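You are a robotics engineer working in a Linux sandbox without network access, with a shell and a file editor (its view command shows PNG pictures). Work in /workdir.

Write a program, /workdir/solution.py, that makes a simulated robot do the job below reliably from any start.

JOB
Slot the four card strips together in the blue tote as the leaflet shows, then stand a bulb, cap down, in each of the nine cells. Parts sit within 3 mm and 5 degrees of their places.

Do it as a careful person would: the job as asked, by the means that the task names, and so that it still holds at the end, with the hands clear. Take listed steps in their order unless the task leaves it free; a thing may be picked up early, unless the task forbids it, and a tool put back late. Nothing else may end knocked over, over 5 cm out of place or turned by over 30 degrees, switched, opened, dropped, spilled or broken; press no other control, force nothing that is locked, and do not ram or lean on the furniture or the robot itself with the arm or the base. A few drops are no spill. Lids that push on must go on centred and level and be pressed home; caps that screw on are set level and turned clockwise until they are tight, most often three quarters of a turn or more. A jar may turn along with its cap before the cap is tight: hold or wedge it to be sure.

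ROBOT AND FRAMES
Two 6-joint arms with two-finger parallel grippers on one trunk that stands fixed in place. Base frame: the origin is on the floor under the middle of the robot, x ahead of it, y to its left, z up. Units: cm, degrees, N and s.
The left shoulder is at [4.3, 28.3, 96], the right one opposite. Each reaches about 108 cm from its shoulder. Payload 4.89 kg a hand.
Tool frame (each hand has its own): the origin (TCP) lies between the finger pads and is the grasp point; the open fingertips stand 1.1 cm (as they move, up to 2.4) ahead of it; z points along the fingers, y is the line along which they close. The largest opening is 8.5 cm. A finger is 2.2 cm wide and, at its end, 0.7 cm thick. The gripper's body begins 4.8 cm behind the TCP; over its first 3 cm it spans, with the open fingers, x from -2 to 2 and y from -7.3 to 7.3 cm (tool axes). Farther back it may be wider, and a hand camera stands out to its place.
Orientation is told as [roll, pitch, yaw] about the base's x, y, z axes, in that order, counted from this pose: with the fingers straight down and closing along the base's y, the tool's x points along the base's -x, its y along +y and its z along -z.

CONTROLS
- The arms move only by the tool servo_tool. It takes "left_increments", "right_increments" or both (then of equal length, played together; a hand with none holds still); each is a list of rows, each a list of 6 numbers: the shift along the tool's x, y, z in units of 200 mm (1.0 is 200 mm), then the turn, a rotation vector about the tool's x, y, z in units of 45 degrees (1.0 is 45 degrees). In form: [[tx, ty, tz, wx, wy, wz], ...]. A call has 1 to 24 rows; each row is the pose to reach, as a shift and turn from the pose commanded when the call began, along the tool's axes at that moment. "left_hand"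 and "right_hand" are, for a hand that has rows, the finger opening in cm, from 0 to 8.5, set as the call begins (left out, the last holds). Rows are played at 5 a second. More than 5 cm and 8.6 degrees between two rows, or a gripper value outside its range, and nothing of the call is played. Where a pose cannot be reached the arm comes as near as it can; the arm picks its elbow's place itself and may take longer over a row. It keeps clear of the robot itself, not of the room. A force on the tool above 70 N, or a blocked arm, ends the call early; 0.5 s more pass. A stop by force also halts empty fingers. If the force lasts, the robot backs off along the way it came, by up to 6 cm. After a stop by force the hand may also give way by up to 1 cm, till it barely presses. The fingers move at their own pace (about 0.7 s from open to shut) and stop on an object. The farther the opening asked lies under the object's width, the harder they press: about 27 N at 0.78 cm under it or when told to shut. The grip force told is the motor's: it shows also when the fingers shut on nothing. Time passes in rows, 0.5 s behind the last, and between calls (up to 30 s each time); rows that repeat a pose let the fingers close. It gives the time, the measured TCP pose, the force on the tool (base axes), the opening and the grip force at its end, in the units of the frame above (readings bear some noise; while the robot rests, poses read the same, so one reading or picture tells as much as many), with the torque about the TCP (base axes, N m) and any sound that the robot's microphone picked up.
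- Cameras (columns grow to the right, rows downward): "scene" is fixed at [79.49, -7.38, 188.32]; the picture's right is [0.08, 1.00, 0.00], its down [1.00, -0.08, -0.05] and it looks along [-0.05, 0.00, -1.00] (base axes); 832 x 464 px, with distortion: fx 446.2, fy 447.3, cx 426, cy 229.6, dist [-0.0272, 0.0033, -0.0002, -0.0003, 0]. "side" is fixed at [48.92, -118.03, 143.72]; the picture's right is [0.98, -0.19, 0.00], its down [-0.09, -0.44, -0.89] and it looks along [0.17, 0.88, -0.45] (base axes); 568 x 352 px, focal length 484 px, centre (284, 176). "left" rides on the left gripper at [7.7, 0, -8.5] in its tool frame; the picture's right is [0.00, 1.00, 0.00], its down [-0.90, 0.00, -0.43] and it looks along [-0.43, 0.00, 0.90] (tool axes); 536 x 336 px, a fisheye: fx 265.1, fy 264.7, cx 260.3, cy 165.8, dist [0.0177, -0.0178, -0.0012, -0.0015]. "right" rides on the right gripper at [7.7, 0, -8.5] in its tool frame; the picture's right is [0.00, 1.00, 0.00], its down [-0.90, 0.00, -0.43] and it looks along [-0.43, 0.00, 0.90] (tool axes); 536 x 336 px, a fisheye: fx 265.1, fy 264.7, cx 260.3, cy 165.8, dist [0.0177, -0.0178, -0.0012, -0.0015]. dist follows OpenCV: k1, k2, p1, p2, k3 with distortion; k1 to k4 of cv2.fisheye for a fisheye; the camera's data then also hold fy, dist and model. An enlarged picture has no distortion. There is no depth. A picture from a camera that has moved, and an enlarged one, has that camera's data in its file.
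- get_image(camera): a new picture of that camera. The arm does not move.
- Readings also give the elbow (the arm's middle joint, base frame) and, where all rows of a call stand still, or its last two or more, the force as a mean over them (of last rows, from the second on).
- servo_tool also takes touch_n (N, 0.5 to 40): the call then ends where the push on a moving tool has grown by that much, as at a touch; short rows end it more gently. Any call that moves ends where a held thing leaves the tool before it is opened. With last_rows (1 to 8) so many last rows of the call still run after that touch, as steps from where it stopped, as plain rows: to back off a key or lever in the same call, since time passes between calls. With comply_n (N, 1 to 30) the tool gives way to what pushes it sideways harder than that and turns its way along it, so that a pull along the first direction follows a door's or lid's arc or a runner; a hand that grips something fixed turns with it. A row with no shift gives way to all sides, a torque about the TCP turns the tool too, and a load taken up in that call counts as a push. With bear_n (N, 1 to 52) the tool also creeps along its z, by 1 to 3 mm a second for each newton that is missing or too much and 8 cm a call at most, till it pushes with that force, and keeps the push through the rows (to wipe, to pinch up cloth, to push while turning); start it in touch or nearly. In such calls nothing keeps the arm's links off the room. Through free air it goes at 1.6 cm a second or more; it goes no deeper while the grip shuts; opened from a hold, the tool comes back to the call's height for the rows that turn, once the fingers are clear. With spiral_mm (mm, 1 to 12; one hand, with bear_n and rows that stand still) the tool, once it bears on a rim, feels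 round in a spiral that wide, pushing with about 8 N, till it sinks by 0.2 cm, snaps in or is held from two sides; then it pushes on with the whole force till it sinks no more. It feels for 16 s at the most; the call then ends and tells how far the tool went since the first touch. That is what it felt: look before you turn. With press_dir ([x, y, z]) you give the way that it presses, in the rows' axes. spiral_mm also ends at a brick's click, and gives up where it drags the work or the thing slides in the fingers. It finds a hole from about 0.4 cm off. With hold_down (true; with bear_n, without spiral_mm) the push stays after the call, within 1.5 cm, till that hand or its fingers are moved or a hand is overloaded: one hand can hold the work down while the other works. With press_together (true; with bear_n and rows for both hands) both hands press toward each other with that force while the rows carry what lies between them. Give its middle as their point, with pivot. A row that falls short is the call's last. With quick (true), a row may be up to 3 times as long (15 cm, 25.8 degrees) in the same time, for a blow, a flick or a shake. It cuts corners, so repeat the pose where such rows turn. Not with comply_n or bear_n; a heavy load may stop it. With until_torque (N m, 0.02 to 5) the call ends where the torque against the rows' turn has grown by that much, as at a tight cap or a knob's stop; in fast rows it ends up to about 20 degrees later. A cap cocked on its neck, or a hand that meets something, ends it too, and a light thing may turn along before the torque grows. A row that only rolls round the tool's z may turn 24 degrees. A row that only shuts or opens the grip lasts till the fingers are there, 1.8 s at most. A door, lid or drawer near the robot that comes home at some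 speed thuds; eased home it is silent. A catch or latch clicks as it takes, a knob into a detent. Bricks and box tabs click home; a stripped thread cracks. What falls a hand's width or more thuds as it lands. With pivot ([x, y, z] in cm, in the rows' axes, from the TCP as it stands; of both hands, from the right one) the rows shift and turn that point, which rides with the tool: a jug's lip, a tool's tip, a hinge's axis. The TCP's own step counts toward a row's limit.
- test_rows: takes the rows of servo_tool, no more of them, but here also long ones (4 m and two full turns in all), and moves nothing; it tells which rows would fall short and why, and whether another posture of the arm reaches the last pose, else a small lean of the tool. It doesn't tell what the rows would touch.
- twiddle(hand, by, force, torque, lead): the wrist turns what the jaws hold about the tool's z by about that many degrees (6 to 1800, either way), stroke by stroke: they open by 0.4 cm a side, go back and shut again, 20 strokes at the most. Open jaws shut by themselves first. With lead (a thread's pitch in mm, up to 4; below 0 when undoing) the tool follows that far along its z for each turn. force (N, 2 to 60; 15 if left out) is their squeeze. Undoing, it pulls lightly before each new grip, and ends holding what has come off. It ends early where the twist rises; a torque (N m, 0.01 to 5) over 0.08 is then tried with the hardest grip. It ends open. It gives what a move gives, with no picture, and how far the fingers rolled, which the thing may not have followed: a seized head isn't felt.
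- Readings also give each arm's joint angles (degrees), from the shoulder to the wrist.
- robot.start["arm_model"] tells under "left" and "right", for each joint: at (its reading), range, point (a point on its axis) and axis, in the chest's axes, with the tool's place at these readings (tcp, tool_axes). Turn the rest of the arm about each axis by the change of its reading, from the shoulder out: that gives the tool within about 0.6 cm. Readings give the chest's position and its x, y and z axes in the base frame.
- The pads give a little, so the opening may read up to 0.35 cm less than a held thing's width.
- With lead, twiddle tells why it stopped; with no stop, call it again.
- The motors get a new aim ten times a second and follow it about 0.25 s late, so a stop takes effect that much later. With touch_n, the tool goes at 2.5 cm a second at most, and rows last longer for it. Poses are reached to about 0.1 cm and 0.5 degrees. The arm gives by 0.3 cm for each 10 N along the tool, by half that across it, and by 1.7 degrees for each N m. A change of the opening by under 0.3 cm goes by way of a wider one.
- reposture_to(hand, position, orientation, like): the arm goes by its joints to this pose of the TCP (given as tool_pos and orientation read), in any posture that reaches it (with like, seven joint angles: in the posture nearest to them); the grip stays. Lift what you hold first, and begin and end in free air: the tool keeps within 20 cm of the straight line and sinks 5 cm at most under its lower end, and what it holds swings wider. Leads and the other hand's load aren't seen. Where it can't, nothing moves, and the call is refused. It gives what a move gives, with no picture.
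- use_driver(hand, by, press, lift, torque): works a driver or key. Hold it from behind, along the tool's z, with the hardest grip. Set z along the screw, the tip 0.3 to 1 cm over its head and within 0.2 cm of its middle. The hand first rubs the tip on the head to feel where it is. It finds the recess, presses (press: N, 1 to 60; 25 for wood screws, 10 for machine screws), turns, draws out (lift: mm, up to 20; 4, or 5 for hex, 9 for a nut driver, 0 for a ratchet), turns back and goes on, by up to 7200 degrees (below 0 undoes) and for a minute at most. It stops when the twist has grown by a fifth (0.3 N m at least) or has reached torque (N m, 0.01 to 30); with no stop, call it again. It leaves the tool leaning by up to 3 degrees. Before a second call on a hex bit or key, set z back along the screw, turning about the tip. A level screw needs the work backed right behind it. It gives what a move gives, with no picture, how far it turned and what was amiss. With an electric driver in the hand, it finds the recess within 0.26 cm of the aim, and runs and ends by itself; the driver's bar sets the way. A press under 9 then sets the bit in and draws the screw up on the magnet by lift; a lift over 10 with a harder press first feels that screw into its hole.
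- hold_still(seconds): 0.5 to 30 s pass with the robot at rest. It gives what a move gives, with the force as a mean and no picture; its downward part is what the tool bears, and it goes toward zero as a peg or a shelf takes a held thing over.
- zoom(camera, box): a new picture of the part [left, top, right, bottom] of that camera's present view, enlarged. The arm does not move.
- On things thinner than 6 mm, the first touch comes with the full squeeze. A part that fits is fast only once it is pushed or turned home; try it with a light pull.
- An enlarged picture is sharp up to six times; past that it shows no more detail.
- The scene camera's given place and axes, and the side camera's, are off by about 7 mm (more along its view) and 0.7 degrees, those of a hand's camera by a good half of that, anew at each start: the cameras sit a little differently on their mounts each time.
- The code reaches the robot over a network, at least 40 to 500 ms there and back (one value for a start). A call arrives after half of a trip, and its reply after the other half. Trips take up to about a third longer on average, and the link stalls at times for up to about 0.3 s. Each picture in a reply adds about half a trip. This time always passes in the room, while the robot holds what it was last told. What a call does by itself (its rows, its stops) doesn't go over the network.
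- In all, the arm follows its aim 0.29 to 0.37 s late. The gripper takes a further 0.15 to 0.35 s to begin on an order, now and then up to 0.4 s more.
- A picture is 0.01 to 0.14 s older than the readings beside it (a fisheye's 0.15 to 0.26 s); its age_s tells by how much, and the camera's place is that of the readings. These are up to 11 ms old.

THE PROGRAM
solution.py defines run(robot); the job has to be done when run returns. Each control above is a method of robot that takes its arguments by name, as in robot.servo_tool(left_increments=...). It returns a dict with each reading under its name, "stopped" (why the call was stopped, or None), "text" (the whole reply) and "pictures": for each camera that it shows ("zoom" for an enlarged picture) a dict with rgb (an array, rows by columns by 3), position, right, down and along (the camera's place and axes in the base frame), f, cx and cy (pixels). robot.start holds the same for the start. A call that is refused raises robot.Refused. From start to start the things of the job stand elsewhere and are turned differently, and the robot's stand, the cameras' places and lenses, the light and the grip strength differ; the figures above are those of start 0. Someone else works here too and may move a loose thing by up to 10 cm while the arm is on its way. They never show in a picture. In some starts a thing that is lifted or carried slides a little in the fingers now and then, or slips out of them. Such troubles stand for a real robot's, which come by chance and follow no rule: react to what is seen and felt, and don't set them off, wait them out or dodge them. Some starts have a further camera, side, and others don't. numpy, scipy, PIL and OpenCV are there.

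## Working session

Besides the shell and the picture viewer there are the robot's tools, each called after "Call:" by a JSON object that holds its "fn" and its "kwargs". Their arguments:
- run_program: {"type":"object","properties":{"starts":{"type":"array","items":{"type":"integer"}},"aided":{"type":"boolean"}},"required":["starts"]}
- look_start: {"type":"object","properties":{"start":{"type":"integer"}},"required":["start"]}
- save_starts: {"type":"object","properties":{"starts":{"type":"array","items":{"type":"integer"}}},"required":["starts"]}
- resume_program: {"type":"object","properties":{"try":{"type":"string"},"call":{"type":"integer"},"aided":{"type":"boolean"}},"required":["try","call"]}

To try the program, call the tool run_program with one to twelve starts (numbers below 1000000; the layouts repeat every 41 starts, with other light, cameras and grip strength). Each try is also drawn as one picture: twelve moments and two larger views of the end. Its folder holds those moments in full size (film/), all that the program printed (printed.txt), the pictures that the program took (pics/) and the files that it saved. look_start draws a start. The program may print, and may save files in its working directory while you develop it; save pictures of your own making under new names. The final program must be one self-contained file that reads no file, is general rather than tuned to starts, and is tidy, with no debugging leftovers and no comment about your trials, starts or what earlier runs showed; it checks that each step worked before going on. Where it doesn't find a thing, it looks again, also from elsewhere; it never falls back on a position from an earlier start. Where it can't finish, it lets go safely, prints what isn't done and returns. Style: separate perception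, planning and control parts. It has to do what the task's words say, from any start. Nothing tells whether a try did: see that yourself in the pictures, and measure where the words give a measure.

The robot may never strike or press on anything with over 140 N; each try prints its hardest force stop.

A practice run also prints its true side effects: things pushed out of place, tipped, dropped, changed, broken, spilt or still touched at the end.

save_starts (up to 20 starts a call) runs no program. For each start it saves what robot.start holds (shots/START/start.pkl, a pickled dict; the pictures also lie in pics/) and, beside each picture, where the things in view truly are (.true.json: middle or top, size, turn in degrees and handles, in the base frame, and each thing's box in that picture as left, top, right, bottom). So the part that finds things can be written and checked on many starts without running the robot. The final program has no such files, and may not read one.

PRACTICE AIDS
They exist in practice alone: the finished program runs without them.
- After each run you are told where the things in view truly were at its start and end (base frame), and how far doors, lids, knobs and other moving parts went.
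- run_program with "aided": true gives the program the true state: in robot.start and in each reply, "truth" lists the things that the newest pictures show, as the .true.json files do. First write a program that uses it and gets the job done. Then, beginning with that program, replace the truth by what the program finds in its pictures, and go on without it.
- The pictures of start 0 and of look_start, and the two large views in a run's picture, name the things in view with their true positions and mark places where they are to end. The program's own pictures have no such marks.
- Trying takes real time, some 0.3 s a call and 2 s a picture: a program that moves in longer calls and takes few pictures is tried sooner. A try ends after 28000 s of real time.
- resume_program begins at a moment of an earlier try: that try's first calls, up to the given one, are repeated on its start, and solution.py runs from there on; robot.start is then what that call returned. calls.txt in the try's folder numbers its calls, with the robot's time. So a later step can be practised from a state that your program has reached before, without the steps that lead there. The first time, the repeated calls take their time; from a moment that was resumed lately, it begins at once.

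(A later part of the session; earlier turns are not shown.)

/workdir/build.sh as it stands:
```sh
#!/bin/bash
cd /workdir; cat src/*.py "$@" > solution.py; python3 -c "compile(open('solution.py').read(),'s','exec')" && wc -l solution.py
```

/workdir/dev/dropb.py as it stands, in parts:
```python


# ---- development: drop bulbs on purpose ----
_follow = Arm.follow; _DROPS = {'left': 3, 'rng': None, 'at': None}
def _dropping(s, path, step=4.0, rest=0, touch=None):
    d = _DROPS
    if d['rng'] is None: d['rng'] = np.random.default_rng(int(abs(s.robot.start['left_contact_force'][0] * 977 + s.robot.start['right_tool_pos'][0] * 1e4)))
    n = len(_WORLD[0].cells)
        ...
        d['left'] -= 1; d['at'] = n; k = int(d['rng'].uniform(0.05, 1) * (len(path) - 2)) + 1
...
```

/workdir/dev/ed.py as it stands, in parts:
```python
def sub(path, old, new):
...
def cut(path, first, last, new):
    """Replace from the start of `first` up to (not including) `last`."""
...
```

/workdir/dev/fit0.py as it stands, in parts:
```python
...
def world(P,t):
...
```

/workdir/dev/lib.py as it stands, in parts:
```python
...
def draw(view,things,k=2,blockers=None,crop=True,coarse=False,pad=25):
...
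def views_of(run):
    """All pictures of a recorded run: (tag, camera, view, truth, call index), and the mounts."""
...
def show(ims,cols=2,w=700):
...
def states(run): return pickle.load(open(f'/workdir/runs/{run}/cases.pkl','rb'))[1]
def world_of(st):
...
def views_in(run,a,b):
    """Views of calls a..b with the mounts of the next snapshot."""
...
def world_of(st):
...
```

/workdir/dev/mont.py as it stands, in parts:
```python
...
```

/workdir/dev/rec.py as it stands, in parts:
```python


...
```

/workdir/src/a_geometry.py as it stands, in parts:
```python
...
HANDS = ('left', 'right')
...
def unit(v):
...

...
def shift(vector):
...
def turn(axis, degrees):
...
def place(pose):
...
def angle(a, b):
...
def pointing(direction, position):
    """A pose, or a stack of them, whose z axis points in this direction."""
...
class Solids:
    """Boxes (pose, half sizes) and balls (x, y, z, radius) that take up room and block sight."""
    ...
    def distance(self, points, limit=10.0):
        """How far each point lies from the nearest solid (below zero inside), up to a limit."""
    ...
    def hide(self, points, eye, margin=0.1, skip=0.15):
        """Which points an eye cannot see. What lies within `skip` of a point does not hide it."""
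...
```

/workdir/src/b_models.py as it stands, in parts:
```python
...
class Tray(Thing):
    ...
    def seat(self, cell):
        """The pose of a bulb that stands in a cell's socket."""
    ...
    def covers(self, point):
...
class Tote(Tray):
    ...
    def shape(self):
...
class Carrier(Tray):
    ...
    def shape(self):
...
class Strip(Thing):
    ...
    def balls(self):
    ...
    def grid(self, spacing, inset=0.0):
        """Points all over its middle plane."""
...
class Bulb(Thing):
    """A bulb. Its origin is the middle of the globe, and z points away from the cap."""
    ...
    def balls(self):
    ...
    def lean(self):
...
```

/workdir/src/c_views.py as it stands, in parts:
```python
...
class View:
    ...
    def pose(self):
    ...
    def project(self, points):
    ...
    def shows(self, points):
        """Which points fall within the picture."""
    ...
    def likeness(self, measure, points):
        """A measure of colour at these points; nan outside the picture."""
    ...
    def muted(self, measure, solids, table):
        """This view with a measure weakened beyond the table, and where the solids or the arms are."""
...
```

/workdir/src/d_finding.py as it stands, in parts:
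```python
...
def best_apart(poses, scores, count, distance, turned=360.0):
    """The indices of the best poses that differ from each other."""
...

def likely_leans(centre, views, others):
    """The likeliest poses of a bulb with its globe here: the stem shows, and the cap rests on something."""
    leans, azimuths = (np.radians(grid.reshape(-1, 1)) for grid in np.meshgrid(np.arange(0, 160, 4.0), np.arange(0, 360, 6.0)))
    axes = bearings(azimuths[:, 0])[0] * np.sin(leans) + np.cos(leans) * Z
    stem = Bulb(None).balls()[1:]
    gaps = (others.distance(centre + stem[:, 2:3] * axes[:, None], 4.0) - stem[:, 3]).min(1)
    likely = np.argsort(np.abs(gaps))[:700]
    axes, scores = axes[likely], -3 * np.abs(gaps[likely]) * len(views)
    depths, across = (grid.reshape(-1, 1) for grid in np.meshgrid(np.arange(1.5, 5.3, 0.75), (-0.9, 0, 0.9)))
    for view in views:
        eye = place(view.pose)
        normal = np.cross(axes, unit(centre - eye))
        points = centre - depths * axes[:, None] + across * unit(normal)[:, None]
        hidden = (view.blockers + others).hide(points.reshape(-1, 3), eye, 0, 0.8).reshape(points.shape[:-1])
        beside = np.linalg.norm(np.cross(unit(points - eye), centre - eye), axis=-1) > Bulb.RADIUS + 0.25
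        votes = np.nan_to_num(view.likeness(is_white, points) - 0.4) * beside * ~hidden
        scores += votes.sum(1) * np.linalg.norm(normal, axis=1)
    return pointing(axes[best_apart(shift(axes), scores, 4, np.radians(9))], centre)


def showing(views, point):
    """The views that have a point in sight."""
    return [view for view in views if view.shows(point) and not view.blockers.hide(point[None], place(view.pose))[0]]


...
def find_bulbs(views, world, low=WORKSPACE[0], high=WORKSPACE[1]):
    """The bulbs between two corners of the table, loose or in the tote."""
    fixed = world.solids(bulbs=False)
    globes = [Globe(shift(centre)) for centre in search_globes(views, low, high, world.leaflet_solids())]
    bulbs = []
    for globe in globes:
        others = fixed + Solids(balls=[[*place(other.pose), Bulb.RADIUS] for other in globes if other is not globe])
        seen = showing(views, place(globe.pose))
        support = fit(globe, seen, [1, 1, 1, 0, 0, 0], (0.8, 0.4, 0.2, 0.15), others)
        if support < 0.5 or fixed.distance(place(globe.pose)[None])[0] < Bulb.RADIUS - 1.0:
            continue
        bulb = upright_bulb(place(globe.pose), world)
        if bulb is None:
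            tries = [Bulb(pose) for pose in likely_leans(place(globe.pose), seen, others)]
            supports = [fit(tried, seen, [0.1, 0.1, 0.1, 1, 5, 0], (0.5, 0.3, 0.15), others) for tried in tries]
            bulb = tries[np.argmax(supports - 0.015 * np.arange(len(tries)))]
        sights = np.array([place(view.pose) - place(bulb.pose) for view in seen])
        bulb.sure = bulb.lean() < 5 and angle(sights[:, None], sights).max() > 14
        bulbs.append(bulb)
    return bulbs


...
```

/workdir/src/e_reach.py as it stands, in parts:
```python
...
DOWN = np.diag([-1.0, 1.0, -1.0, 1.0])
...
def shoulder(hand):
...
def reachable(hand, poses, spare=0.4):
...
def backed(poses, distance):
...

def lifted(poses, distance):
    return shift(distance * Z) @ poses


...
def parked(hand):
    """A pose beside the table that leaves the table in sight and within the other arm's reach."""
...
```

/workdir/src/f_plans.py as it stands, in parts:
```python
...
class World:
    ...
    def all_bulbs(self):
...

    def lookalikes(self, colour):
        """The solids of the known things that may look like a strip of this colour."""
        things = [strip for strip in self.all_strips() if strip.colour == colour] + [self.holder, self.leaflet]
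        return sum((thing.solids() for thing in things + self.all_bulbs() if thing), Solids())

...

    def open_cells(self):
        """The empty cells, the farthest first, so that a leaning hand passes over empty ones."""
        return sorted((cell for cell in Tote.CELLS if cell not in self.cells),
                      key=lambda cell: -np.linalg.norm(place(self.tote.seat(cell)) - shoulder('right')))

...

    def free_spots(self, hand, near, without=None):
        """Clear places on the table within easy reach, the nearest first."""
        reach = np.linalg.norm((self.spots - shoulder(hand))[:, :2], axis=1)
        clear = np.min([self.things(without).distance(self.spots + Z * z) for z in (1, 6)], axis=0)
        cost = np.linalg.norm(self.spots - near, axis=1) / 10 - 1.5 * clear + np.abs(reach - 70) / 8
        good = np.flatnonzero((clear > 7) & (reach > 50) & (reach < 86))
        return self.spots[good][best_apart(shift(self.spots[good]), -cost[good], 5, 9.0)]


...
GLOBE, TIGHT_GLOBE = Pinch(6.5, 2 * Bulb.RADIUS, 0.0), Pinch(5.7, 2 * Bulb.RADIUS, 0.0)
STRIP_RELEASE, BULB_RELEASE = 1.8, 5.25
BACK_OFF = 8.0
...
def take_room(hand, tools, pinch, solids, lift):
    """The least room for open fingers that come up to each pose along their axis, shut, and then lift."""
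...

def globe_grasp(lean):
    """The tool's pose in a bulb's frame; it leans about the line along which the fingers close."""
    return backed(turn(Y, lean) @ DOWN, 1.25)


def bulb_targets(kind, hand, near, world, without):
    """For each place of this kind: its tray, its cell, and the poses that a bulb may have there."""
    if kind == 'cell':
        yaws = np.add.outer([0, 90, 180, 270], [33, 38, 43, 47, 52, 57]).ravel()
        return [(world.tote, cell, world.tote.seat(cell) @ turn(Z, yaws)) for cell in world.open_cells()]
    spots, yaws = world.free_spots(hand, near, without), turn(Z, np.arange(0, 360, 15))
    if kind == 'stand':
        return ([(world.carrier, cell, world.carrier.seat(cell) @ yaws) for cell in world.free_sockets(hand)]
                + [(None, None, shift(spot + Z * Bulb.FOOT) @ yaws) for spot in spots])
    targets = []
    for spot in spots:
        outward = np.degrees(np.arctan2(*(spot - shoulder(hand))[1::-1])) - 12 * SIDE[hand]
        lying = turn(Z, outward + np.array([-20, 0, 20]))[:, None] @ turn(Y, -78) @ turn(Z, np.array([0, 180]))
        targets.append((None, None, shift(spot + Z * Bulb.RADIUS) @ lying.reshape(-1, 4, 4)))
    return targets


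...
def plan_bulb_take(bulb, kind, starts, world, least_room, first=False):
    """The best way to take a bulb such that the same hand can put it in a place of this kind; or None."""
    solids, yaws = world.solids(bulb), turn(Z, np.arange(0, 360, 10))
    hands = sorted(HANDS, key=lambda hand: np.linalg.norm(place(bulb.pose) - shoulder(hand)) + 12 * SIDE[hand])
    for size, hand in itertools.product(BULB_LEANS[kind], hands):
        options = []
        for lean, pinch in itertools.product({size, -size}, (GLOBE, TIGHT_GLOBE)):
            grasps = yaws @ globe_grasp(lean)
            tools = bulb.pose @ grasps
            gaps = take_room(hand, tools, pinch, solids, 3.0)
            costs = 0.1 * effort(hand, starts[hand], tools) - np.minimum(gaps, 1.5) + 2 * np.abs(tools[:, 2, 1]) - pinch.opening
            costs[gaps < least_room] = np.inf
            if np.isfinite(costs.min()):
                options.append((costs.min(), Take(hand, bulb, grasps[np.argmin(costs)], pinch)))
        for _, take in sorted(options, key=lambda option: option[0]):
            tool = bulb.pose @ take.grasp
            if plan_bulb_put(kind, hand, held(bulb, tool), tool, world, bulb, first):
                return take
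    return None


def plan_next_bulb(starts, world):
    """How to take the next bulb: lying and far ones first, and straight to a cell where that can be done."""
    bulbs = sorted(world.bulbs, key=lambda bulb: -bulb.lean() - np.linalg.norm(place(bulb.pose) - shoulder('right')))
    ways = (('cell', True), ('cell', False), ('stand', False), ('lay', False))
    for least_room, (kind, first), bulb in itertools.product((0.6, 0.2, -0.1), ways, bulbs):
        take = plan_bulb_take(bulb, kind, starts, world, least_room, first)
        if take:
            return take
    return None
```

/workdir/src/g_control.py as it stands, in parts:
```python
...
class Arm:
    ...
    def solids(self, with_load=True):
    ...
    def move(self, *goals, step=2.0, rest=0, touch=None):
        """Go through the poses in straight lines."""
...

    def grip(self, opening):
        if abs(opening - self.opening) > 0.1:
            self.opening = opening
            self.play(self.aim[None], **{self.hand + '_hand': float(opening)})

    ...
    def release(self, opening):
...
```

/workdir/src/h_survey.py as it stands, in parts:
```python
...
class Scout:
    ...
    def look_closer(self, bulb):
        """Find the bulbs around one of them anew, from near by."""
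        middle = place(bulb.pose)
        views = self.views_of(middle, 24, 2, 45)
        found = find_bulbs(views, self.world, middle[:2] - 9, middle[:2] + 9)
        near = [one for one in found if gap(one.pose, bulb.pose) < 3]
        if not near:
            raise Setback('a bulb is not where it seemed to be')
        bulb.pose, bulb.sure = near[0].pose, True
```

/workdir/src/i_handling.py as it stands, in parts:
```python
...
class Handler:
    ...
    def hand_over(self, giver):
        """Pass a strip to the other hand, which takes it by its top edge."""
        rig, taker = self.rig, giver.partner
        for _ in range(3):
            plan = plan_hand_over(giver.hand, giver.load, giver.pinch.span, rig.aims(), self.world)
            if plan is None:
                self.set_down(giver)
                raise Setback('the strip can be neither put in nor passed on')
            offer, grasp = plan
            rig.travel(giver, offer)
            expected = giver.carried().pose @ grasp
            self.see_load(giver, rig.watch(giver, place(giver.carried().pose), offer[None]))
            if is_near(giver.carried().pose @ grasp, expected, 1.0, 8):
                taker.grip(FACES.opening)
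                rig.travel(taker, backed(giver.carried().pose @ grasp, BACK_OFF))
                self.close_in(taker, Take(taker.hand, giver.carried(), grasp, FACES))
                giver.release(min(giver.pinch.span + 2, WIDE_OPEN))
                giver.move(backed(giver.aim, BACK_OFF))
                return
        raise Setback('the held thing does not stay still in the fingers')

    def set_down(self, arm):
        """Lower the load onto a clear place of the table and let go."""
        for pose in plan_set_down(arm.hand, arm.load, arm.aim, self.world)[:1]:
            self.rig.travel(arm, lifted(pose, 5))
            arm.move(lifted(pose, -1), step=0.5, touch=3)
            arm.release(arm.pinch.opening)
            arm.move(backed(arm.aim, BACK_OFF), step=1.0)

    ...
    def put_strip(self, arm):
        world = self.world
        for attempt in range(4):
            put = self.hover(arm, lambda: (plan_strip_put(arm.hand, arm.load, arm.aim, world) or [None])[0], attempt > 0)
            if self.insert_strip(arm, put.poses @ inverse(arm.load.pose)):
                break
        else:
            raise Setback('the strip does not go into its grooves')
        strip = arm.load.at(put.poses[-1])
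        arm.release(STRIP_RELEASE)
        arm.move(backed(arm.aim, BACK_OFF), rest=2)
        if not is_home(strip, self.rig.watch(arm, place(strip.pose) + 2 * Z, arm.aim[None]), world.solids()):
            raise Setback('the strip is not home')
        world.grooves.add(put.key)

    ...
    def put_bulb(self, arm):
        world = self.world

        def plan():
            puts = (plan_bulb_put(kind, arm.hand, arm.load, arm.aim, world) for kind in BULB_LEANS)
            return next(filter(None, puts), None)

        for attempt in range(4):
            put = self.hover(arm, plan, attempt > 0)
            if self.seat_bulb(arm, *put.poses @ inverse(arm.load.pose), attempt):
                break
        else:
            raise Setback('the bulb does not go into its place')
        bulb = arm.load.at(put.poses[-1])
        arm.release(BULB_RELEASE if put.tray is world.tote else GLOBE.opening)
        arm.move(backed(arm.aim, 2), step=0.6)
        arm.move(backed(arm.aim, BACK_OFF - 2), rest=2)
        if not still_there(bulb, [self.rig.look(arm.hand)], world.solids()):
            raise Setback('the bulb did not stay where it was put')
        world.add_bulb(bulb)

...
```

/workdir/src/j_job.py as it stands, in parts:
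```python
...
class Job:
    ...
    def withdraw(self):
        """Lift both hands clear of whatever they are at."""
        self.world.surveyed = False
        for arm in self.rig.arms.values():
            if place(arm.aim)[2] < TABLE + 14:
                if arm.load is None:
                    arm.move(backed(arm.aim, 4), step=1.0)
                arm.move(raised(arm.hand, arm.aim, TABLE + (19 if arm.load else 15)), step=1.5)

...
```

```bash
cd /workdir/dev; python3 - <<'E'
from ed import *
sub('e_','''def lifted(poses, distance):''','''def drawn_back(hand, pose, distance):
    """The pose drawn back along the fingers by a distance, or as far as the arm reaches."""
    poses = backed(pose, np.linspace(0, distance, 17)[:, None])
    return poses[np.argmin([*reachable(hand, poses[1:]), False])]


def lifted(poses, distance):''')
sub('g_','''    def grip(self, opening):''','''    def draw_back(self, distance, step=2.0):
        self.move(drawn_back(self.hand, self.aim, distance), step=step, rest=1)

    def grip(self, opening):''')
sub('i_','giver.move(backed(giver.aim, BACK_OFF))','giver.draw_back(BACK_OFF)')
sub('i_','arm.move(backed(arm.aim, BACK_OFF), step=1.0)','arm.draw_back(BACK_OFF, step=1.0)')
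sub('i_','''        arm.release(STRIP_RELEASE)
        arm.move(backed(arm.aim, BACK_OFF), rest=2)''','''        arm.release(STRIP_RELEASE)
        arm.draw_back(BACK_OFF)''')
sub('i_','''        arm.move(backed(arm.aim, 2), step=0.6)
        arm.move(backed(arm.aim, BACK_OFF - 2), rest=2)
''','''        arm.draw_back(2, step=0.6)
        arm.draw_back(BACK_OFF - 2)
''')
sub('j_','arm.move(backed(arm.aim, 4), step=1.0)','arm.draw_back(4, step=1.0)')
sub('g_','step=step, rest=1)','step=step, rest=2)')
cut('f_','    def open_cells(self):','    def free_spots','''    def vacant(self, tray, clearance, without):
        """The cells of a tray that no loose bulb is in or over."""
        loose = sum((bulb.solids() for bulb in self.bulbs if bulb is not without), Solids())
        return [cell for cell in tray.CELLS
                if loose.distance(place(tray.seat(cell)) + np.outer([-4, 0, 4], Z)).min() > clearance]

    def open_cells(self, without):
        """The empty cells, the farthest first, so that a leaning hand passes over empty ones."""
        return sorted((cell for cell in self.vacant(self.tote, 2.5, without) if cell not in self.cells),
                      key=lambda cell: -np.linalg.norm(place(self.tote.seat(cell)) - shoulder('right')))

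    def free_sockets(self, hand, without):
        """The carrier's empty sockets, the nearest first."""
        return sorted(self.vacant(self.carrier, 3.5, without) if self.carrier else [],
                      key=lambda cell: np.linalg.norm(place(self.carrier.seat(cell)) - shoulder(hand)))

''')
sub('f_','world.open_cells()]','world.open_cells(without)]')
sub('f_','world.free_sockets(hand)]','world.free_sockets(hand, without)]')
cut('d_','def likely_leans','def showing','''def likely_leans(centre, views, others):
    """The likeliest poses of a bulb with its globe here: the stem shows, and the cap rests on something low."""
    leans, azimuths = (grid.ravel() for grid in np.meshgrid(np.arange(0, 181, 4.0), np.arange(0, 360, 6.0)))
    axes = (turn(Z, azimuths) @ turn(Y, leans))[:, :3, 2]
    stem = Bulb(None).balls()[1:]
    gaps = (others.distance(centre + stem[:, 2:3] * axes[:, None], 4.0) - stem[:, 3]).min(1)
    doubts = 3 * np.abs(gaps) + leans / 80
    likely = np.argsort(doubts)[:900]
    axes, scores = axes[likely], -doubts[likely] * len(views)
    depths, across = (grid.reshape(-1, 1) for grid in np.meshgrid(np.arange(1.5, 5.3, 0.75), (-0.9, 0, 0.9)))
    for view in views:
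        eye = place(view.pose)
        normal = np.cross(axes, unit(centre - eye))
        points = centre - depths * axes[:, None] + across * unit(normal)[:, None]
        hidden = (view.blockers + others).hide(points.reshape(-1, 3), eye, 0, 0.8).reshape(points.shape[:-1])
        beside = np.linalg.norm(np.cross(unit(points - eye), centre - eye), axis=-1) > Bulb.RADIUS + 0.25
        votes = np.nan_to_num(view.likeness(is_white, points) - 0.4) * beside * ~hidden
        scores += votes.sum(1) * np.linalg.norm(normal, axis=1)
    return pointing(axes[best_apart(shift(axes), scores, 6, np.radians(9))], centre)


''')
sub('d_','''        others = fixed + Solids(balls=[[*place(other.pose), Bulb.RADIUS] for other in globes if other is not globe])
''','''        rivals = Solids(balls=[[*place(other.pose), Bulb.RADIUS] for other in globes if other is not globe])
        others = fixed + rivals
''')
sub('d_','''            tries = [Bulb(pose) for pose in likely_leans(place(globe.pose), seen, others)]
''','''            masked = [view.muted(is_white, rivals + world.lookalikes('white', bulbs=False), world.table) for view in seen]
            tries = [Bulb(pose) for pose in likely_leans(place(globe.pose), masked, others)]
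''')
sub('f_','''    def lookalikes(self, colour):''','''    def lookalikes(self, colour, bulbs=True):''')
sub('f_','''for thing in things + self.all_bulbs() if thing)''','''for thing in things + (self.all_bulbs() if bulbs else []) if thing)''')
E
cat > t_lean.py <<'E'
import sys,re; sys.path.insert(0,'/workdir/dev')
from lib import *
from multiprocessing import Pool
def one(c):
    run,a,i,m=c
    V,_=views_in(run,a,i)
    w=world_of([s for s in states(run) if s['i']>=i][0])
    if m is None: V=V[:3] if 0 else [V[0]]+V[1:5]; c=place(w.tote.pose)[:2]; found=find_bulbs(V,w,c-14,c+14)
    else: V=V[-2:]; found=[b for b in find_bulbs(V,w,m[:2]-9,m[:2]+9) if np.linalg.norm(place(b.pose)-m)<3]
    out=[]
    for b in found:
        T=min([t for v in V for t in v.truth if 'pearl' in t['name']],key=lambda t:np.linalg.norm(np.array(t['centre'])-place(b.pose)+Z))
        if T['tilt']>3 or b.lean()>3: out.append(f"{b.lean():.0f}/{T['tilt']} {np.linalg.norm(place(b.pose)-1.97*b.pose[:3,2]-T['centre']):.2f}")
    return f'{run} {i} {out}'
C=[]
for f in sorted(glob.glob('/workdir/runs/01[457]*/log.txt')):
    run=f.split('/')[-2]
    for l in open(f):
        if 'closer Bulb' in l:
            i=int(l.split()[0]); C.append((run,i-5,i,np.array([float(x) for x in re.search(r'\[(.*?)\]',l).group(1).split()])))
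C2=[('017_start27',154,168,None),('017_start27',226,239,None),('017_start29',204,219,None),('017_start29',333,346,None),('017_start29',370,384,None),('017_start29',475,489,None),('017_start30',343,355,None),('017_start30',403,417,None)]
if __name__=='__main__':
    with Pool(2) as p: print('\n'.join(p.map(one,C2+(C if len(sys.argv)>1 else []))))
E
OMP_NUM_THREADS=1 python3 t_lean.py all
```

```text
017_start27 168 ['16/29 1.57']
017_start27 239 ['35/32 0.06', '40/29 0.34']
017_start29 219 ['32/29 1.07']
017_start29 346 ['32/28 1.12']
017_start29 384 ['28/28 1.08']
017_start29 489 ['22/28 1.02']
017_start30 355 ['52/49 0.15']
017_start30 417 ['25/49 1.30']
014_start15 366 ['76/79 0.18']
014_start3 115 ['77/79 0.18']
014_start3 137 ['76/79 0.13']
014_start34 277 ['79/79 0.09']
014_start34 301 ['77/78 0.05']
014_start38 300 ['77/79 0.11']
014_start38 326 ['77/78 0.09']
015_start18 289 ['80/79 0.11']
015_start19 305 ['76/79 0.24']
015_start2 121 ['76/79 0.17']
015_start20 211 ['77/78 0.20']
015_start20 338 ['72/72 0.10']
015_start26 176 ['79/78 0.09']
017_start20 350 ['71/70 0.17']
017_start22 225 ['80/78 0.14']
017_start22 252 ['76/78 0.09']
017_start22 336 ['40/24 0.62']
017_start22 373 ['76/78 0.10']
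017_start22 402 ['77/78 0.16']
017_start23 354 ['76/78 0.21']
017_start23 382 ['36/29 0.34']
017_start23 417 ['80/84 0.14']
017_start23 446 ['76/79 0.16']
017_start25 159 ['76/79 0.07']
017_start25 228 ['77/79 0.06']
017_start27 117 ['76/78 0.15']
017_start27 145 ['76/78 0.08']
017_start27 172 ['79/78 0.14']
017_start28 226 ['48/31 0.58']
017_start28 340 ['76/78 0.11']
017_start28 368 ['76/79 0.15']
017_start29 223 []
017_start29 388 ['77/79 0.12']
017_start29 415 ['76/78 0.08']
017_start29 446 ['79/79 0.15']
017_start29 508 ['28/28 0.97']
017_start30 265 ['77/79 0.09']
017_start30 291 ['76/79 0.15']
```

```bash
cd /workdir/dev; python3 - <<'E'
from ed import *
sub('h_',"views = self.views_of(middle, 24, 2, 45)","views = self.views_of(middle, 24, 4 if self.world.tote.covers(middle) else 2, 45)")
cut('f_','def globe_grasp(lean):','def bulb_targets','''def globe_grasp(lean, behind):
    """The tool's pose in a bulb's frame; it leans about the line along which the fingers close."""
    return backed(turn(Y, lean) @ DOWN, behind)


''')
sub('f_','''        for lean, pinch in itertools.product({size, -size}, (GLOBE, TIGHT_GLOBE)):
            grasps = yaws @ globe_grasp(lean)
''','''        for lean, (pinch, behind) in itertools.product({size, -size}, holds):
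            grasps = yaws @ globe_grasp(lean, behind)
''')
sub('f_','''    solids, yaws = world.solids(bulb), turn(Z, np.arange(0, 360, 10))
''','''    solids, yaws = world.solids(bulb), turn(Z, np.arange(0, 360, 10))
    holds = [(GLOBE, 1.25), (TIGHT_GLOBE, 1.25)] if least_room > 0 else [(TIGHT_GLOBE, 1.25), (TIGHT_GLOBE, 1.7)]
''')
cut('f_','def plan_next_bulb',None,'''def plan_next_bulb(starts, world):
    """How to take the next bulb, straight to a cell where that can be done.

    Those that lean in the tote come first, then lying ones and far ones."""
    bulbs = sorted(world.bulbs, key=lambda bulb: -bulb.lean() - np.linalg.norm(place(bulb.pose) - shoulder('right')))
    ways = (('cell', True), ('cell', False), ('stand', False), ('lay', False))
    for inside in (True, False):
        group = [bulb for bulb in bulbs if world.tote.covers(place(bulb.pose)) == inside]
        for least_room, (kind, first), bulb in itertools.product((0.6, 0.2, -0.1), ways, group):
            take = plan_bulb_take(bulb, kind, starts, world, least_room, first)
            if take:
                return take
    return None


''')
E
cat > /tmp/a.py <<'E'
import sys; sys.path.insert(0,'/workdir/dev')
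from lib import *
for run,a,i in (('017_start27',226,239),('017_start29',204,219),('017_start29',475,489),('017_start30',343,355),('017_start30',403,417)):
    V,_=views_in(run,a,i); st=[s for s in states(run) if s['i']>=i][0]; w=world_of(st)
    for b in w.bulbs:
        if w.tote.covers(place(b.pose)):
            T=min([t for v in V for t in v.truth if 'pearl' in t['name']],key=lambda t:np.linalg.norm(np.array(t['centre'])-place(b.pose)+Z))
            b.pose=pointing(place(b.pose)-T['centre'],place(b.pose))
    t0=time.time(); t=plan_next_bulb({h:parked(h) for h in HANDS},w)
    print(run,i,t and (t.hand,place(t.thing.pose),round(t.thing.lean()),place(t.grasp),t.pinch.opening,'tool tilt',round(angle((t.thing.pose@t.grasp)[:3,2],-Z)),'room %.2f'%take_room(t.hand,t.thing.pose@t.grasp,t.pinch,w.solids(t.thing),3)),'%.1fs'%(time.time()-t0))
E
python3 /tmp/a.py
```

```text
017_start27 239 ('right', array([79.57,  5.17, 82.04]), 35, array([0.  , 0.62, 1.08]), 6.5, 'tool tilt', 5, 'room 0.31') 12.2s
017_start29 219 ('left', array([92.85,  5.77, 81.8 ]), 29, array([0.  , 0.58, 1.6 ]), 5.7, 'tool tilt', 9, 'room 0.45') 9.5s
017_start29 489 ('left', array([92.84,  5.8 , 81.72]), 27, array([0.1 , 0.57, 1.6 ]), 5.7, 'tool tilt', 8, 'room -0.00') 10.0s
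017_start30 355 ('right', array([75.92,  6.1 , 80.87]), 48, array([-0.1 ,  0.28,  1.67]), 5.7, 'tool tilt', 39, 'room -0.07') 10.7s
017_start30 417 ('right', array([75.9 ,  6.12, 80.88]), 47, array([-0.1 ,  0.28,  1.67]), 5.7, 'tool tilt', 38, 'room -0.06') 10.8s
```

```bash
cd /workdir; ./build.sh dev/rec.py dev/trace.py dev/dropb.py; rm -rf runs/01[0-3]_*/calls.pkl; du -sh runs; df -h /workdir | tail -1
```

```text
2570 solution.py
2.9G	runs
/dev/vda        252G  5.4G   76G   7% /
```

Call:
{"fn": "run_program", "kwargs": {"starts": [25,27,29,30,31,32,35,37], "aided": true}}

```text
start 25: the program ran to its end; ended at 1302 s after 467 calls; force stops 0; side effects: none; picture: runs/018_start25/film.png
truly, at the start (base frame, cm): divider tote middle [68.9, 1.2, 76.8], turned 95.0 degrees; white partition strip middle [70.1, 35.3, 78.1], turned -20.0 degrees; brown partition strip middle [68.4, 30.6, 78.1], turned -20.0 degrees; white partition strip middle [66.7, 25.9, 78.1], turned -20.0 degrees; brown partition strip middle [65.0, 21.2, 78.1], turned -20.0 degrees; pearl bulb middle [85.8, -21.2, 78.4], turned -94.0 degrees; pearl bulb middle [85.1, -40.1, 78.4], turned 52.0 degrees; pearl bulb middle [71.6, -31.6, 79.0], turned -5.0 degrees; pearl bulb middle [51.1, -8.2, 78.4], turned -117.0 degrees; pearl bulb middle [72.7, -46.4, 78.4], turned 112.0 degrees; pearl bulb middle [81.4, -17.5, 76.2], turned -53.0 degrees; pearl bulb middle [50.8, -24.2, 78.4], turned 14.0 degrees; pearl bulb middle [50.9, -42.8, 78.4], turned 32.0 degrees; pearl bulb middle [64.8, -46.0, 78.4], turned -9.0 degrees; bulb carrier middle [67.5, -30.5, 75.4], turned -90.0 degrees; strip holder middle [67.5, 28.3, 75.3], turned -110.0 degrees
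truly, at the end (base frame, cm): divider tote middle [69.1, 1.1, 76.8], turned 95.0 degrees; white partition strip middle [72.8, 1.4, 77.7], turned -85.0 degrees; brown partition strip middle [69.5, -2.8, 77.7], turned 5.0 degrees; white partition strip middle [65.4, 0.8, 77.7], turned -85.0 degrees; brown partition strip middle [68.7, 5.1, 77.7], turned 5.0 degrees; pearl bulb middle [75.7, 9.8, 78.8], turned -7.0 degrees; pearl bulb middle [69.7, -6.8, 78.8], turned 88.0 degrees; pearl bulb middle [68.4, 9.1, 78.8], turned -37.0 degrees; pearl bulb middle [77.1, -6.1, 78.8], turned -164.0 degrees; pearl bulb middle [76.4, 1.9, 78.8], turned 161.0 degrees; pearl bulb middle [61.7, 0.6, 78.8], turned -165.0 degrees; pearl bulb middle [69.1, 1.2, 78.8], turned 57.0 degrees; pearl bulb middle [61.1, 8.5, 78.8], turned -133.0 degrees; pearl bulb middle [62.4, -7.5, 78.8], turned -28.0 degrees
Setback: the fingers did not get hold.
Setback: the right hand lost what it held.
Setback: the right hand lost what it held.
Setback: the right hand lost what it held.
Done: four strips and nine bulbs are in the tote.
calls 467 t 1302

start 27: the program ran to its end; ended at 1136 s after 429 calls; force stops 0; side effects: none; picture: runs/018_start27/film.png
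truly, at the start (base frame, cm): divider tote middle [81.3, 3.5, 76.8], turned 1.0 degrees; white partition strip middle [75.3, 34.5, 78.1], turned 16.0 degrees; brown partition strip middle [76.7, 29.7, 78.1], turned 16.0 degrees; white partition strip middle [78.0, 24.9, 78.1], turned 16.0 degrees; brown partition strip middle [79.3, 20.0, 78.1], turned 16.0 degrees; pearl bulb middle [86.2, -25.9, 79.0], turned -120.0 degrees; pearl bulb middle [99.2, -23.4, 78.4], turned 171.0 degrees; pearl bulb middle [84.4, -39.1, 79.0], turned 6.0 degrees; pearl bulb middle [65.2, -24.8, 76.0], turned -94.0 degrees; pearl bulb middle [82.3, -47.5, 78.4], turned 69.0 degrees; pearl bulb middle [103.1, -47.7, 78.4], turned -3.0 degrees; pearl bulb middle [65.8, -32.9, 76.0], turned 87.0 degrees; pearl bulb middle [64.5, -40.7, 78.4], turned 80.0 degrees; pearl bulb middle [102.0, -36.0, 78.4], turned -158.0 degrees; strip holder middle [77.3, 27.3, 75.3], turned -74.0 degrees; bulb carrier middle [81.0, -30.5, 75.4], turned -89.0 degrees
truly, at the end (base frame, cm): divider tote middle [81.4, 3.6, 76.8], turned 0.0 degrees; white partition strip middle [81.4, -0.1, 77.7], turned 0.0 degrees; brown partition strip middle [85.3, 3.6, 77.7], turned -90.0 degrees; white partition strip middle [81.4, 7.3, 77.7], turned 0.0 degrees; brown partition strip middle [77.4, 3.6, 77.7], turned 90.0 degrees; pearl bulb middle [73.3, 11.0, 78.8], turned -113.0 degrees; pearl bulb middle [81.4, 3.5, 78.8], turned 129.0 degrees; pearl bulb middle [81.4, -3.8, 78.8], turned -41.0 degrees; pearl bulb middle [89.3, 11.0, 78.8], turned 119.0 degrees; pearl bulb middle [73.4, 3.6, 78.8], turned 16.0 degrees; pearl bulb middle [89.3, 3.7, 78.8], turned -71.0 degrees; pearl bulb middle [81.4,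 10.9, 78.8], turned -159.0 degrees; pearl bulb middle [73.4, -3.8, 78.8], turned -152.0 degrees; pearl bulb middle [89.4, -3.8, 78.8], turned -65.0 degrees
Setback: the right hand lost what it held.
Setback: the right hand lost what it held.
Setback: the right hand lost what it held.
Done: four strips and nine bulbs are in the tote.
calls 429 t 1136

start 29: the program ran to its end; ended at 1130 s after 431 calls; force stops 0; side effects: none; picture: runs/018_start29/film.png
truly, at the start (base frame, cm): divider tote middle [87.5, 12.7, 76.8], turned 84.0 degrees; white partition strip middle [81.6, 46.7, 78.1], turned 1.0 degrees; brown partition strip middle [81.6, 41.7, 78.1], turned 1.0 degrees; white partition strip middle [81.7, 36.7, 78.1], turned 1.0 degrees; brown partition strip middle [81.8, 31.7, 78.1], turned 1.0 degrees; pearl bulb middle [88.1, -17.7, 79.0], turned 93.0 degrees; pearl bulb middle [83.6, -38.7, 78.4], turned 109.0 degrees; pearl bulb middle [90.0, -7.9, 78.4], turned 126.0 degrees; pearl bulb middle [66.4, -16.6, 78.4], turned 19.0 degrees; pearl bulb middle [65.7, -4.5, 78.4], turned 144.0 degrees; pearl bulb middle [100.1, -36.8, 78.4], turned -56.0 degrees; pearl bulb middle [106.3, -16.9, 78.4], turned -20.0 degrees; pearl bulb middle [66.8, 9.1, 78.4], turned 82.0 degrees; pearl bulb middle [67.1, -36.2, 78.4], turned 138.0 degrees; strip holder middle [81.7, 39.2, 75.3], turned -89.0 degrees; bulb carrier middle [82.5, -20.5, 75.4], turned -90.0 degrees
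truly, at the end (base frame, cm): divider tote middle [87.6, 12.6, 76.8], turned 84.0 degrees; white partition strip middle [83.9, 13.1, 77.7], turned -96.0 degrees; brown partition strip middle [87.1, 8.6, 77.7], turned -6.0 degrees; white partition strip middle [91.3, 12.3, 77.7], turned -96.0 degrees; brown partition strip middle [88.0, 16.6, 77.7], turned -6.0 degrees; pearl bulb middle [94.8, 11.8, 78.8], turned 111.0 degrees; pearl bulb middle [87.5, 12.6, 78.8], turned -83.0 degrees; pearl bulb middle [95.8, 19.7, 78.8], turned 147.0 degrees; pearl bulb middle [80.3, 13.4, 78.8], turned -4.0 degrees; pearl bulb middle [86.6, 4.6, 78.8], turned -70.0 degrees; pearl bulb middle [94.0, 3.9, 78.8], turned -29.0 degrees; pearl bulb middle [81.0, 21.4, 78.8], turned -133.0 degrees; pearl bulb middle [88.5, 20.6, 78.8], turned -136.0 degrees; pearl bulb middle [79.2, 5.5, 78.8], turned -106.0 degrees
Setback: the left hand lost what it held.
Setback: the right hand lost what it held.
Setback: the right hand lost what it held.
Done: four strips and nine bulbs are in the tote.
calls 431 t 1130

start 30: the program ran to its end; ended at 1032 s after 426 calls; force stops 0; side effects: none; picture: runs/018_start30/film.png
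truly, at the start (base frame, cm): divider tote middle [74.0, 15.2, 76.8], turned -178.0 degrees; white partition strip middle [69.0, 51.5, 78.1], turned -7.0 degrees; brown partition strip middle [68.4, 46.6, 78.1], turned -7.0 degrees; white partition strip middle [67.8, 41.6, 78.1], turned -7.0 degrees; brown partition strip middle [67.2, 36.7, 78.1], turned -7.0 degrees; pearl bulb middle [65.4, -30.8, 78.4], turned -171.0 degrees; pearl bulb middle [56.4, 4.3, 78.4], turned 105.0 degrees; pearl bulb middle [55.1, -5.4, 78.4], turned -141.0 degrees; pearl bulb middle [55.7, 17.7, 78.4], turned -39.0 degrees; pearl bulb middle [89.5, -13.2, 78.4], turned -87.0 degrees; pearl bulb middle [87.0, -1.6, 78.4], turned 165.0 degrees; pearl bulb middle [78.5, -2.7, 78.4], turned -61.0 degrees; pearl bulb middle [76.2, -35.4, 78.4], turned 74.0 degrees; pearl bulb middle [56.8, -25.9, 78.4], turned -137.0 degrees; bulb carrier middle [72.5, -15.5, 75.4], turned -90.0 degrees; strip holder middle [68.1, 44.1, 75.3], turned -97.0 degrees
truly, at the end (base frame, cm): divider tote middle [74.1, 15.2, 76.8], turned -177.0 degrees; white partition strip middle [74.3, 11.5, 77.7], turned 3.0 degrees; brown partition strip middle [78.1, 15.4, 77.7], turned -87.0 degrees; white partition strip middle [74.0, 18.9, 77.7], turned 3.0 degrees; brown partition strip middle [70.1, 15.1, 77.7], turned -87.0 degrees; pearl bulb middle [65.9, 22.2, 78.8], turned -72.0 degrees; pearl bulb middle [82.5, 8.1, 78.8], turned 159.0 degrees; pearl bulb middle [74.1, 15.3, 78.8], turned 163.0 degrees; pearl bulb middle [73.8, 22.6, 78.8], turned -163.0 degrees; pearl bulb middle [66.4, 7.3, 78.8], turned -100.0 degrees; pearl bulb middle [81.8, 22.8, 78.8], turned 166.0 degrees; pearl bulb middle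 [82.0, 15.5, 78.8], turned 69.0 degrees; pearl bulb middle [66.2, 14.8, 78.8], turned -87.0 degrees; pearl bulb middle [74.5, 7.8, 78.8], turned -12.0 degrees
Setback: the right hand lost what it held.
Setback: the right hand lost what it held.
Setback: the right hand lost what it held.
Done: four strips and nine bulbs are in the tote.
calls 426 t 1032

start 31: the program ran to its end; ended at 1154 s after 420 calls; force stops 0; side effects: bulk bulb broken; picture: runs/018_start31/film.png
truly, at the start (base frame, cm): divider tote middle [83.6, -0.6, 76.8], turned -87.0 degrees; white partition strip middle [97.6, 36.6, 78.1], turned -35.0 degrees; brown partition strip middle [94.7, 32.6, 78.1], turned -35.0 degrees; white partition strip middle [91.8, 28.5, 78.1], turned -35.0 degrees; brown partition strip middle [88.9, 24.4, 78.1], turned -35.0 degrees; pearl bulb middle [105.6, -37.3, 78.4], turned 110.0 degrees; pearl bulb middle [88.0, -32.7, 79.0], turned -16.0 degrees; pearl bulb middle [66.5, -40.7, 78.4], turned 108.0 degrees; pearl bulb middle [86.0, -22.1, 79.0], turned -3.0 degrees; pearl bulb middle [65.5, -29.7, 78.4], turned 165.0 degrees; pearl bulb middle [97.5, -24.8, 78.4], turned -4.0 degrees; pearl bulb middle [65.6, -10.3, 78.4], turned -115.0 degrees; pearl bulb middle [82.3, -47.2, 76.0], turned 169.0 degrees; pearl bulb middle [74.1, -25.9, 79.0], turned 2.0 degrees; bulb carrier middle [82.5, -30.5, 75.4], turned -90.0 degrees
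truly, at the end (base frame, cm): divider tote middle [83.6, -0.5, 76.8], turned -87.0 degrees; white partition strip middle [87.3, -0.3, 77.7], turned -87.0 degrees; brown partition strip middle [83.3, 3.5, 77.7], turned 3.0 degrees; white partition strip middle [79.9, -0.8, 77.7], turned -87.0 degrees; brown partition strip middle [83.8, -4.5, 77.7], turned 3.0 degrees; pearl bulb middle [99.0, -13.6, 76.0], turned 165.0 degrees; pearl bulb middle [90.9, -0.1, 78.8], turned -75.0 degrees; pearl bulb middle [75.8, 7.0, 78.8], turned -64.0 degrees; pearl bulb middle [91.4, -8.1, 78.8], turned 73.0 degrees; pearl bulb middle [764.4, -1330.5, -6000.2], turned -99.0 degrees; pearl bulb middle [84.0, -8.4, 78.8], turned 162.0 degrees; pearl bulb middle [83.6, -0.4, 78.8], turned -150.0 degrees; pearl bulb middle [90.5, 7.9, 78.8], turned -66.0 degrees; pearl bulb middle [83.1, 7.5, 78.8], turned -108.0 degrees; bulb carrier middle [82.5, -30.5, 75.4], turned -90.0 degrees
Setback: the right hand lost what it held.
Setback: the right hand lost what it held.
Setback: the right hand lost what it held.
Setback: no bulb can be taken.
Setback: no bulb can be taken.
Setback: no bulb can be taken.
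STOP same setback three times
calls 420 t 1154

start 32: the program ran to its end; ended at 1062 s after 403 calls; force stops 0; side effects: none; picture: runs/018_start32/film.png
truly, at the start (base frame, cm): divider tote middle [66.3, -5.5, 76.8], turned -119.0 degrees; white partition strip middle [76.6, 30.6, 78.1], turned 8.0 degrees; brown partition strip middle [77.3, 25.6, 78.1], turned 8.0 degrees; white partition strip middle [78.0, 20.7, 78.1], turned 8.0 degrees; brown partition strip middle [78.8, 15.7, 78.1], turned 8.0 degrees; pearl bulb middle [88.9, -30.8, 76.0], turned -56.0 degrees; pearl bulb middle [80.5, -38.8, 79.0], turned 164.0 degrees; pearl bulb middle [91.9, -45.6, 78.4], turned 129.0 degrees; pearl bulb middle [87.7, -13.9, 78.4], turned 143.0 degrees; pearl bulb middle [84.0, -54.6, 78.4], turned 31.0 degrees; pearl bulb middle [74.4, -57.2, 78.4], turned 163.0 degrees; pearl bulb middle [63.5, -54.1, 78.4], turned 160.0 degrees; pearl bulb middle [56.8, -33.2, 76.0], turned 82.0 degrees; pearl bulb middle [69.0, -38.2, 79.0], turned 86.0 degrees; bulb carrier middle [72.5, -35.5, 75.4], turned -90.0 degrees; strip holder middle [77.7, 23.1, 75.3], turned -82.0 degrees
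truly, at the end (base frame, cm): divider tote middle [66.4, -5.4, 76.8], turned -119.0 degrees; white partition strip middle [69.7, -7.2, 77.7], turned 61.0 degrees; brown partition strip middle [64.5, -8.8, 77.7], turned -29.0 degrees; white partition strip middle [63.2, -3.6, 77.7], turned 61.0 degrees; brown partition strip middle [68.4, -1.9, 77.7], turned -29.0 degrees; pearl bulb middle [62.4, -12.3, 78.8], turned 102.0 degrees; pearl bulb middle [72.8, -8.9, 78.8], turned -88.0 degrees; pearl bulb middle [59.9, -1.7, 78.8], turned -59.0 degrees; pearl bulb middle [76.7, -2.1, 78.8], turned 75.0 degrees; pearl bulb middle [63.9, 5.3, 78.8], turned -36.0 degrees; pearl bulb middle [66.4, -5.2, 78.8], turned -84.0 degrees; pearl bulb middle [69.0, -15.9, 78.8], turned -87.0 degrees; pearl bulb middle [70.4, 1.7, 78.8], turned 172.0 degrees; pearl bulb middle [63.8, -21.4, 76.0], turned 77.0 degrees; bulb carrier middle [72.5, -35.5, 75.4], turned -90.0 degrees
Setback: the right hand lost what it held.
Setback: the right hand lost what it held.
Setback: the right hand lost what it held.
Setback: no bulb can be taken.
Setback: no bulb can be taken.
Setback: no bulb can be taken.
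STOP same setback three times
calls 403 t 1062

start 35: the program ran to its end; ended at 1080 s after 425 calls; force stops 0; side effects: none; picture: runs/018_start35/film.png
truly, at the start (base frame, cm): divider tote middle [78.7, 6.6, 76.8], turned -104.0 degrees; white partition strip middle [77.0, 43.6, 78.1], turned -27.0 degrees; brown partition strip middle [74.7, 39.2, 78.1], turned -27.0 degrees; white partition strip middle [72.4, 34.7, 78.1], turned -27.0 degrees; brown partition strip middle [70.1, 30.3, 78.1], turned -27.0 degrees; pearl bulb middle [95.5, -27.3, 78.4], turned 39.0 degrees; pearl bulb middle [92.5, -17.7, 78.4], turned -36.0 degrees; pearl bulb middle [85.5, -33.5, 79.0], turned -16.0 degrees; pearl bulb middle [76.9, -11.2, 76.2], turned -138.0 degrees; pearl bulb middle [77.5, -25.5, 79.0], turned 58.0 degrees; pearl bulb middle [104.7, -32.7, 78.4], turned -133.0 degrees; pearl bulb middle [63.0, -13.4, 78.4], turned 147.0 degrees; pearl bulb middle [60.5, -22.7, 78.4], turned 95.0 degrees; pearl bulb middle [78.4, -45.2, 78.4], turned -172.0 degrees; bulb carrier middle [77.5, -25.5, 75.4], turned -90.0 degrees; strip holder middle [73.6, 37.0, 75.3], turned -117.0 degrees
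truly, at the end (base frame, cm): divider tote middle [78.9, 6.6, 76.8], turned -104.0 degrees; white partition strip middle [82.6, 5.8, 77.7], turned -104.0 degrees; brown partition strip middle [78.0, 2.8, 77.7], turned -14.0 degrees; white partition strip middle [75.4, 7.5, 77.7], turned -104.0 degrees; brown partition strip middle [79.9, 10.5, 77.7], turned -14.0 degrees; pearl bulb middle [80.8, 14.5, 78.8], turned -136.0 degrees; pearl bulb middle [86.1, 4.9, 78.8], turned 57.0 degrees; pearl bulb middle [84.6, -12.6, 76.0], turned 84.0 degrees; pearl bulb middle [69.9, 0.6, 78.8], turned 177.0 degrees; pearl bulb middle [73.6, 16.2, 78.8], turned 17.0 degrees; pearl bulb middle [88.1, 12.7, 78.8], turned -119.0 degrees; pearl bulb middle [84.2, -2.9, 78.8], turned -155.0 degrees; pearl bulb middle [71.8, 8.3, 78.8], turned 52.0 degrees; pearl bulb middle [78.9, 6.7, 78.8], turned -49.0 degrees; bulb carrier middle [77.5, -25.5, 75.4], turned -90.0 degrees
Setback: the right hand lost what it held.
Setback: the right hand lost what it held.
Setback: the right hand lost what it held.
Setback: the thing to be taken is no longer in its place.
Setback: no bulb can be taken.
Setback: no bulb can be taken.
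Setback: no bulb can be taken.
STOP same setback three times
calls 425 t 1080

start 37: the program ran to its end; ended at 1209 s after 439 calls; force stops 0; side effects: none; picture: runs/018_start37/film.png
truly, at the start (base frame, cm): divider tote middle [72.9, 17.7, 76.8], turned -89.0 degrees; white partition strip middle [75.7, 52.7, 78.1], turned -8.0 degrees; brown partition strip middle [75.0, 47.8, 78.1], turned -8.0 degrees; white partition strip middle [74.3, 42.8, 78.1], turned -8.0 degrees; brown partition strip middle [73.6, 37.9, 78.1], turned -8.0 degrees; pearl bulb middle [56.0, -24.0, 78.4], turned 164.0 degrees; pearl bulb middle [56.5, 5.9, 78.4], turned -11.0 degrees; pearl bulb middle [73.6, -31.7, 78.4], turned 119.0 degrees; pearl bulb middle [70.4, -4.3, 79.0], turned 86.0 degrees; pearl bulb middle [79.1, -7.3, 79.0], turned 94.0 degrees; pearl bulb middle [57.0, -32.9, 78.4], turned -110.0 degrees; pearl bulb middle [58.6, -3.3, 78.4], turned -19.0 degrees; pearl bulb middle [58.1, -12.7, 78.4], turned 85.0 degrees; pearl bulb middle [84.6, -35.0, 78.4], turned 83.0 degrees; bulb carrier middle [73.9, -12.9, 75.4], turned -92.0 degrees; strip holder middle [74.7, 45.3, 75.3], turned -98.0 degrees
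truly, at the end (base frame, cm): divider tote middle [73.0, 17.7, 76.8], turned -89.0 degrees; white partition strip middle [76.7, 17.8, 77.7], turned -89.0 degrees; brown partition strip middle [73.0, 13.7, 77.7], turned 1.0 degrees; white partition strip middle [69.2, 17.6, 77.7], turned -89.0 degrees; brown partition strip middle [72.9, 21.7, 77.7], turned 1.0 degrees; pearl bulb middle [73.1, 9.8, 78.8], turned -157.0 degrees; pearl bulb middle [72.8, 25.8, 78.8], turned 2.0 degrees; pearl bulb middle [80.5, 9.9, 78.8], turned -96.0 degrees; pearl bulb middle [80.3, 17.9, 78.8], turned 45.0 degrees; pearl bulb middle [80.2, 25.9, 78.8], turned 57.0 degrees; pearl bulb middle [65.5, 17.6, 78.8], turned -66.0 degrees; pearl bulb middle [65.4, 25.7, 78.8], turned 125.0 degrees; pearl bulb middle [72.9, 17.5, 78.5], turned -121.0 degrees; pearl bulb middle [65.8, 9.5, 78.8], turned 24.0 degrees; bulb carrier middle [73.9, -12.9, 75.4], turned -92.0 degrees; leaflet middle [102.8, 13.5, 87.3], turned -98.0 degrees
Setback: the right hand lost what it held.
Setback: the right hand lost what it held.
Setback: the right hand lost what it held.
Setback: no bulb can be taken.
Setback: no bulb can be taken.
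Setback: no bulb can be taken.
STOP same setback three times
calls 439 t 1208
```

```bash
cd /workdir/dev; cat > /tmp/a.py <<'E'
import sys; sys.path.insert(0,'/workdir/dev')
from lib import *
ims=[]
for run in ('018_start31','018_start32','018_start35','018_start37'):
    S=states(run); st=S[-2]; w=world_of(st); V,_=views_in(run,S[-3]['i'],st['i'])
    print(run,len(w.cells),[(place(b.pose),round(b.lean()),b.pose[:3,2]) for b in w.bulbs])
    T=[t for v in V for t in v.truth if 'pearl' in t['name'] and t['tilt']>5][:1]; print('   ',T)
    c=np.array(T[0]['centre'])
    VV=[V[0]]+sorted([v for v in V[1:] if v.shows(c)],key=lambda v:np.linalg.norm(place(v.pose)-c))[:1]
    for v in VV:
        u=v.project(c+np.array(list(itertools.product((-12,12),(-12,12),(0,3))))); lo=np.maximum(u.min(0),0).astype(int); hi=u.max(0).astype(int)
        ims.append(draw(v,w.bulbs,k=3,crop=False)[3*lo[1]:3*hi[1],3*lo[0]:3*hi[0]].copy())
show(ims,4,400)
E
python3 /tmp/a.py
```

```text
018_start31 7 [(array([ 99.13, -11.69,  76.49]), 76, array([0.05, 0.97, 0.24]))]
    [{'name': 'pearl bulb', 'centre': [99.0, -13.6, 76.0], 'size': [4.9, 4.9, 8.8], 'yaw': 165.0, 'tilt': 78, 'foot_top_z': [71.8, 80.3]}]
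018_start32 8 [(array([ 62.18, -20.25,  76.35]), 79, array([-0.8 ,  0.57,  0.18]))]
    [{'name': 'pearl bulb', 'centre': [63.8, -21.4, 76.0], 'size': [4.9, 4.9, 8.8], 'yaw': 77.0, 'tilt': 79, 'foot_top_z': [72.0, 80.1]}]
018_start35 8 [(array([ 86.64, -12.94,  76.53]), 76, array([ 0.96, -0.15,  0.24]))]
    [{'name': 'pearl bulb', 'centre': [84.6, -12.6, 76.0], 'size': [4.9, 4.9, 8.8], 'yaw': 84.0, 'tilt': 78, 'foot_top_z': [72.3, 79.8]}]
018_start37 8 [(array([73.99, 18.97, 79.19]), 68, array([0.59, 0.72, 0.37]))]
    [{'name': 'pearl bulb', 'centre': [72.9, 17.5, 78.5], 'size': [4.9, 4.9, 8.8], 'yaw': -121.0, 'tilt': 73, 'foot_top_z': [74.8, 82.3]}]
```

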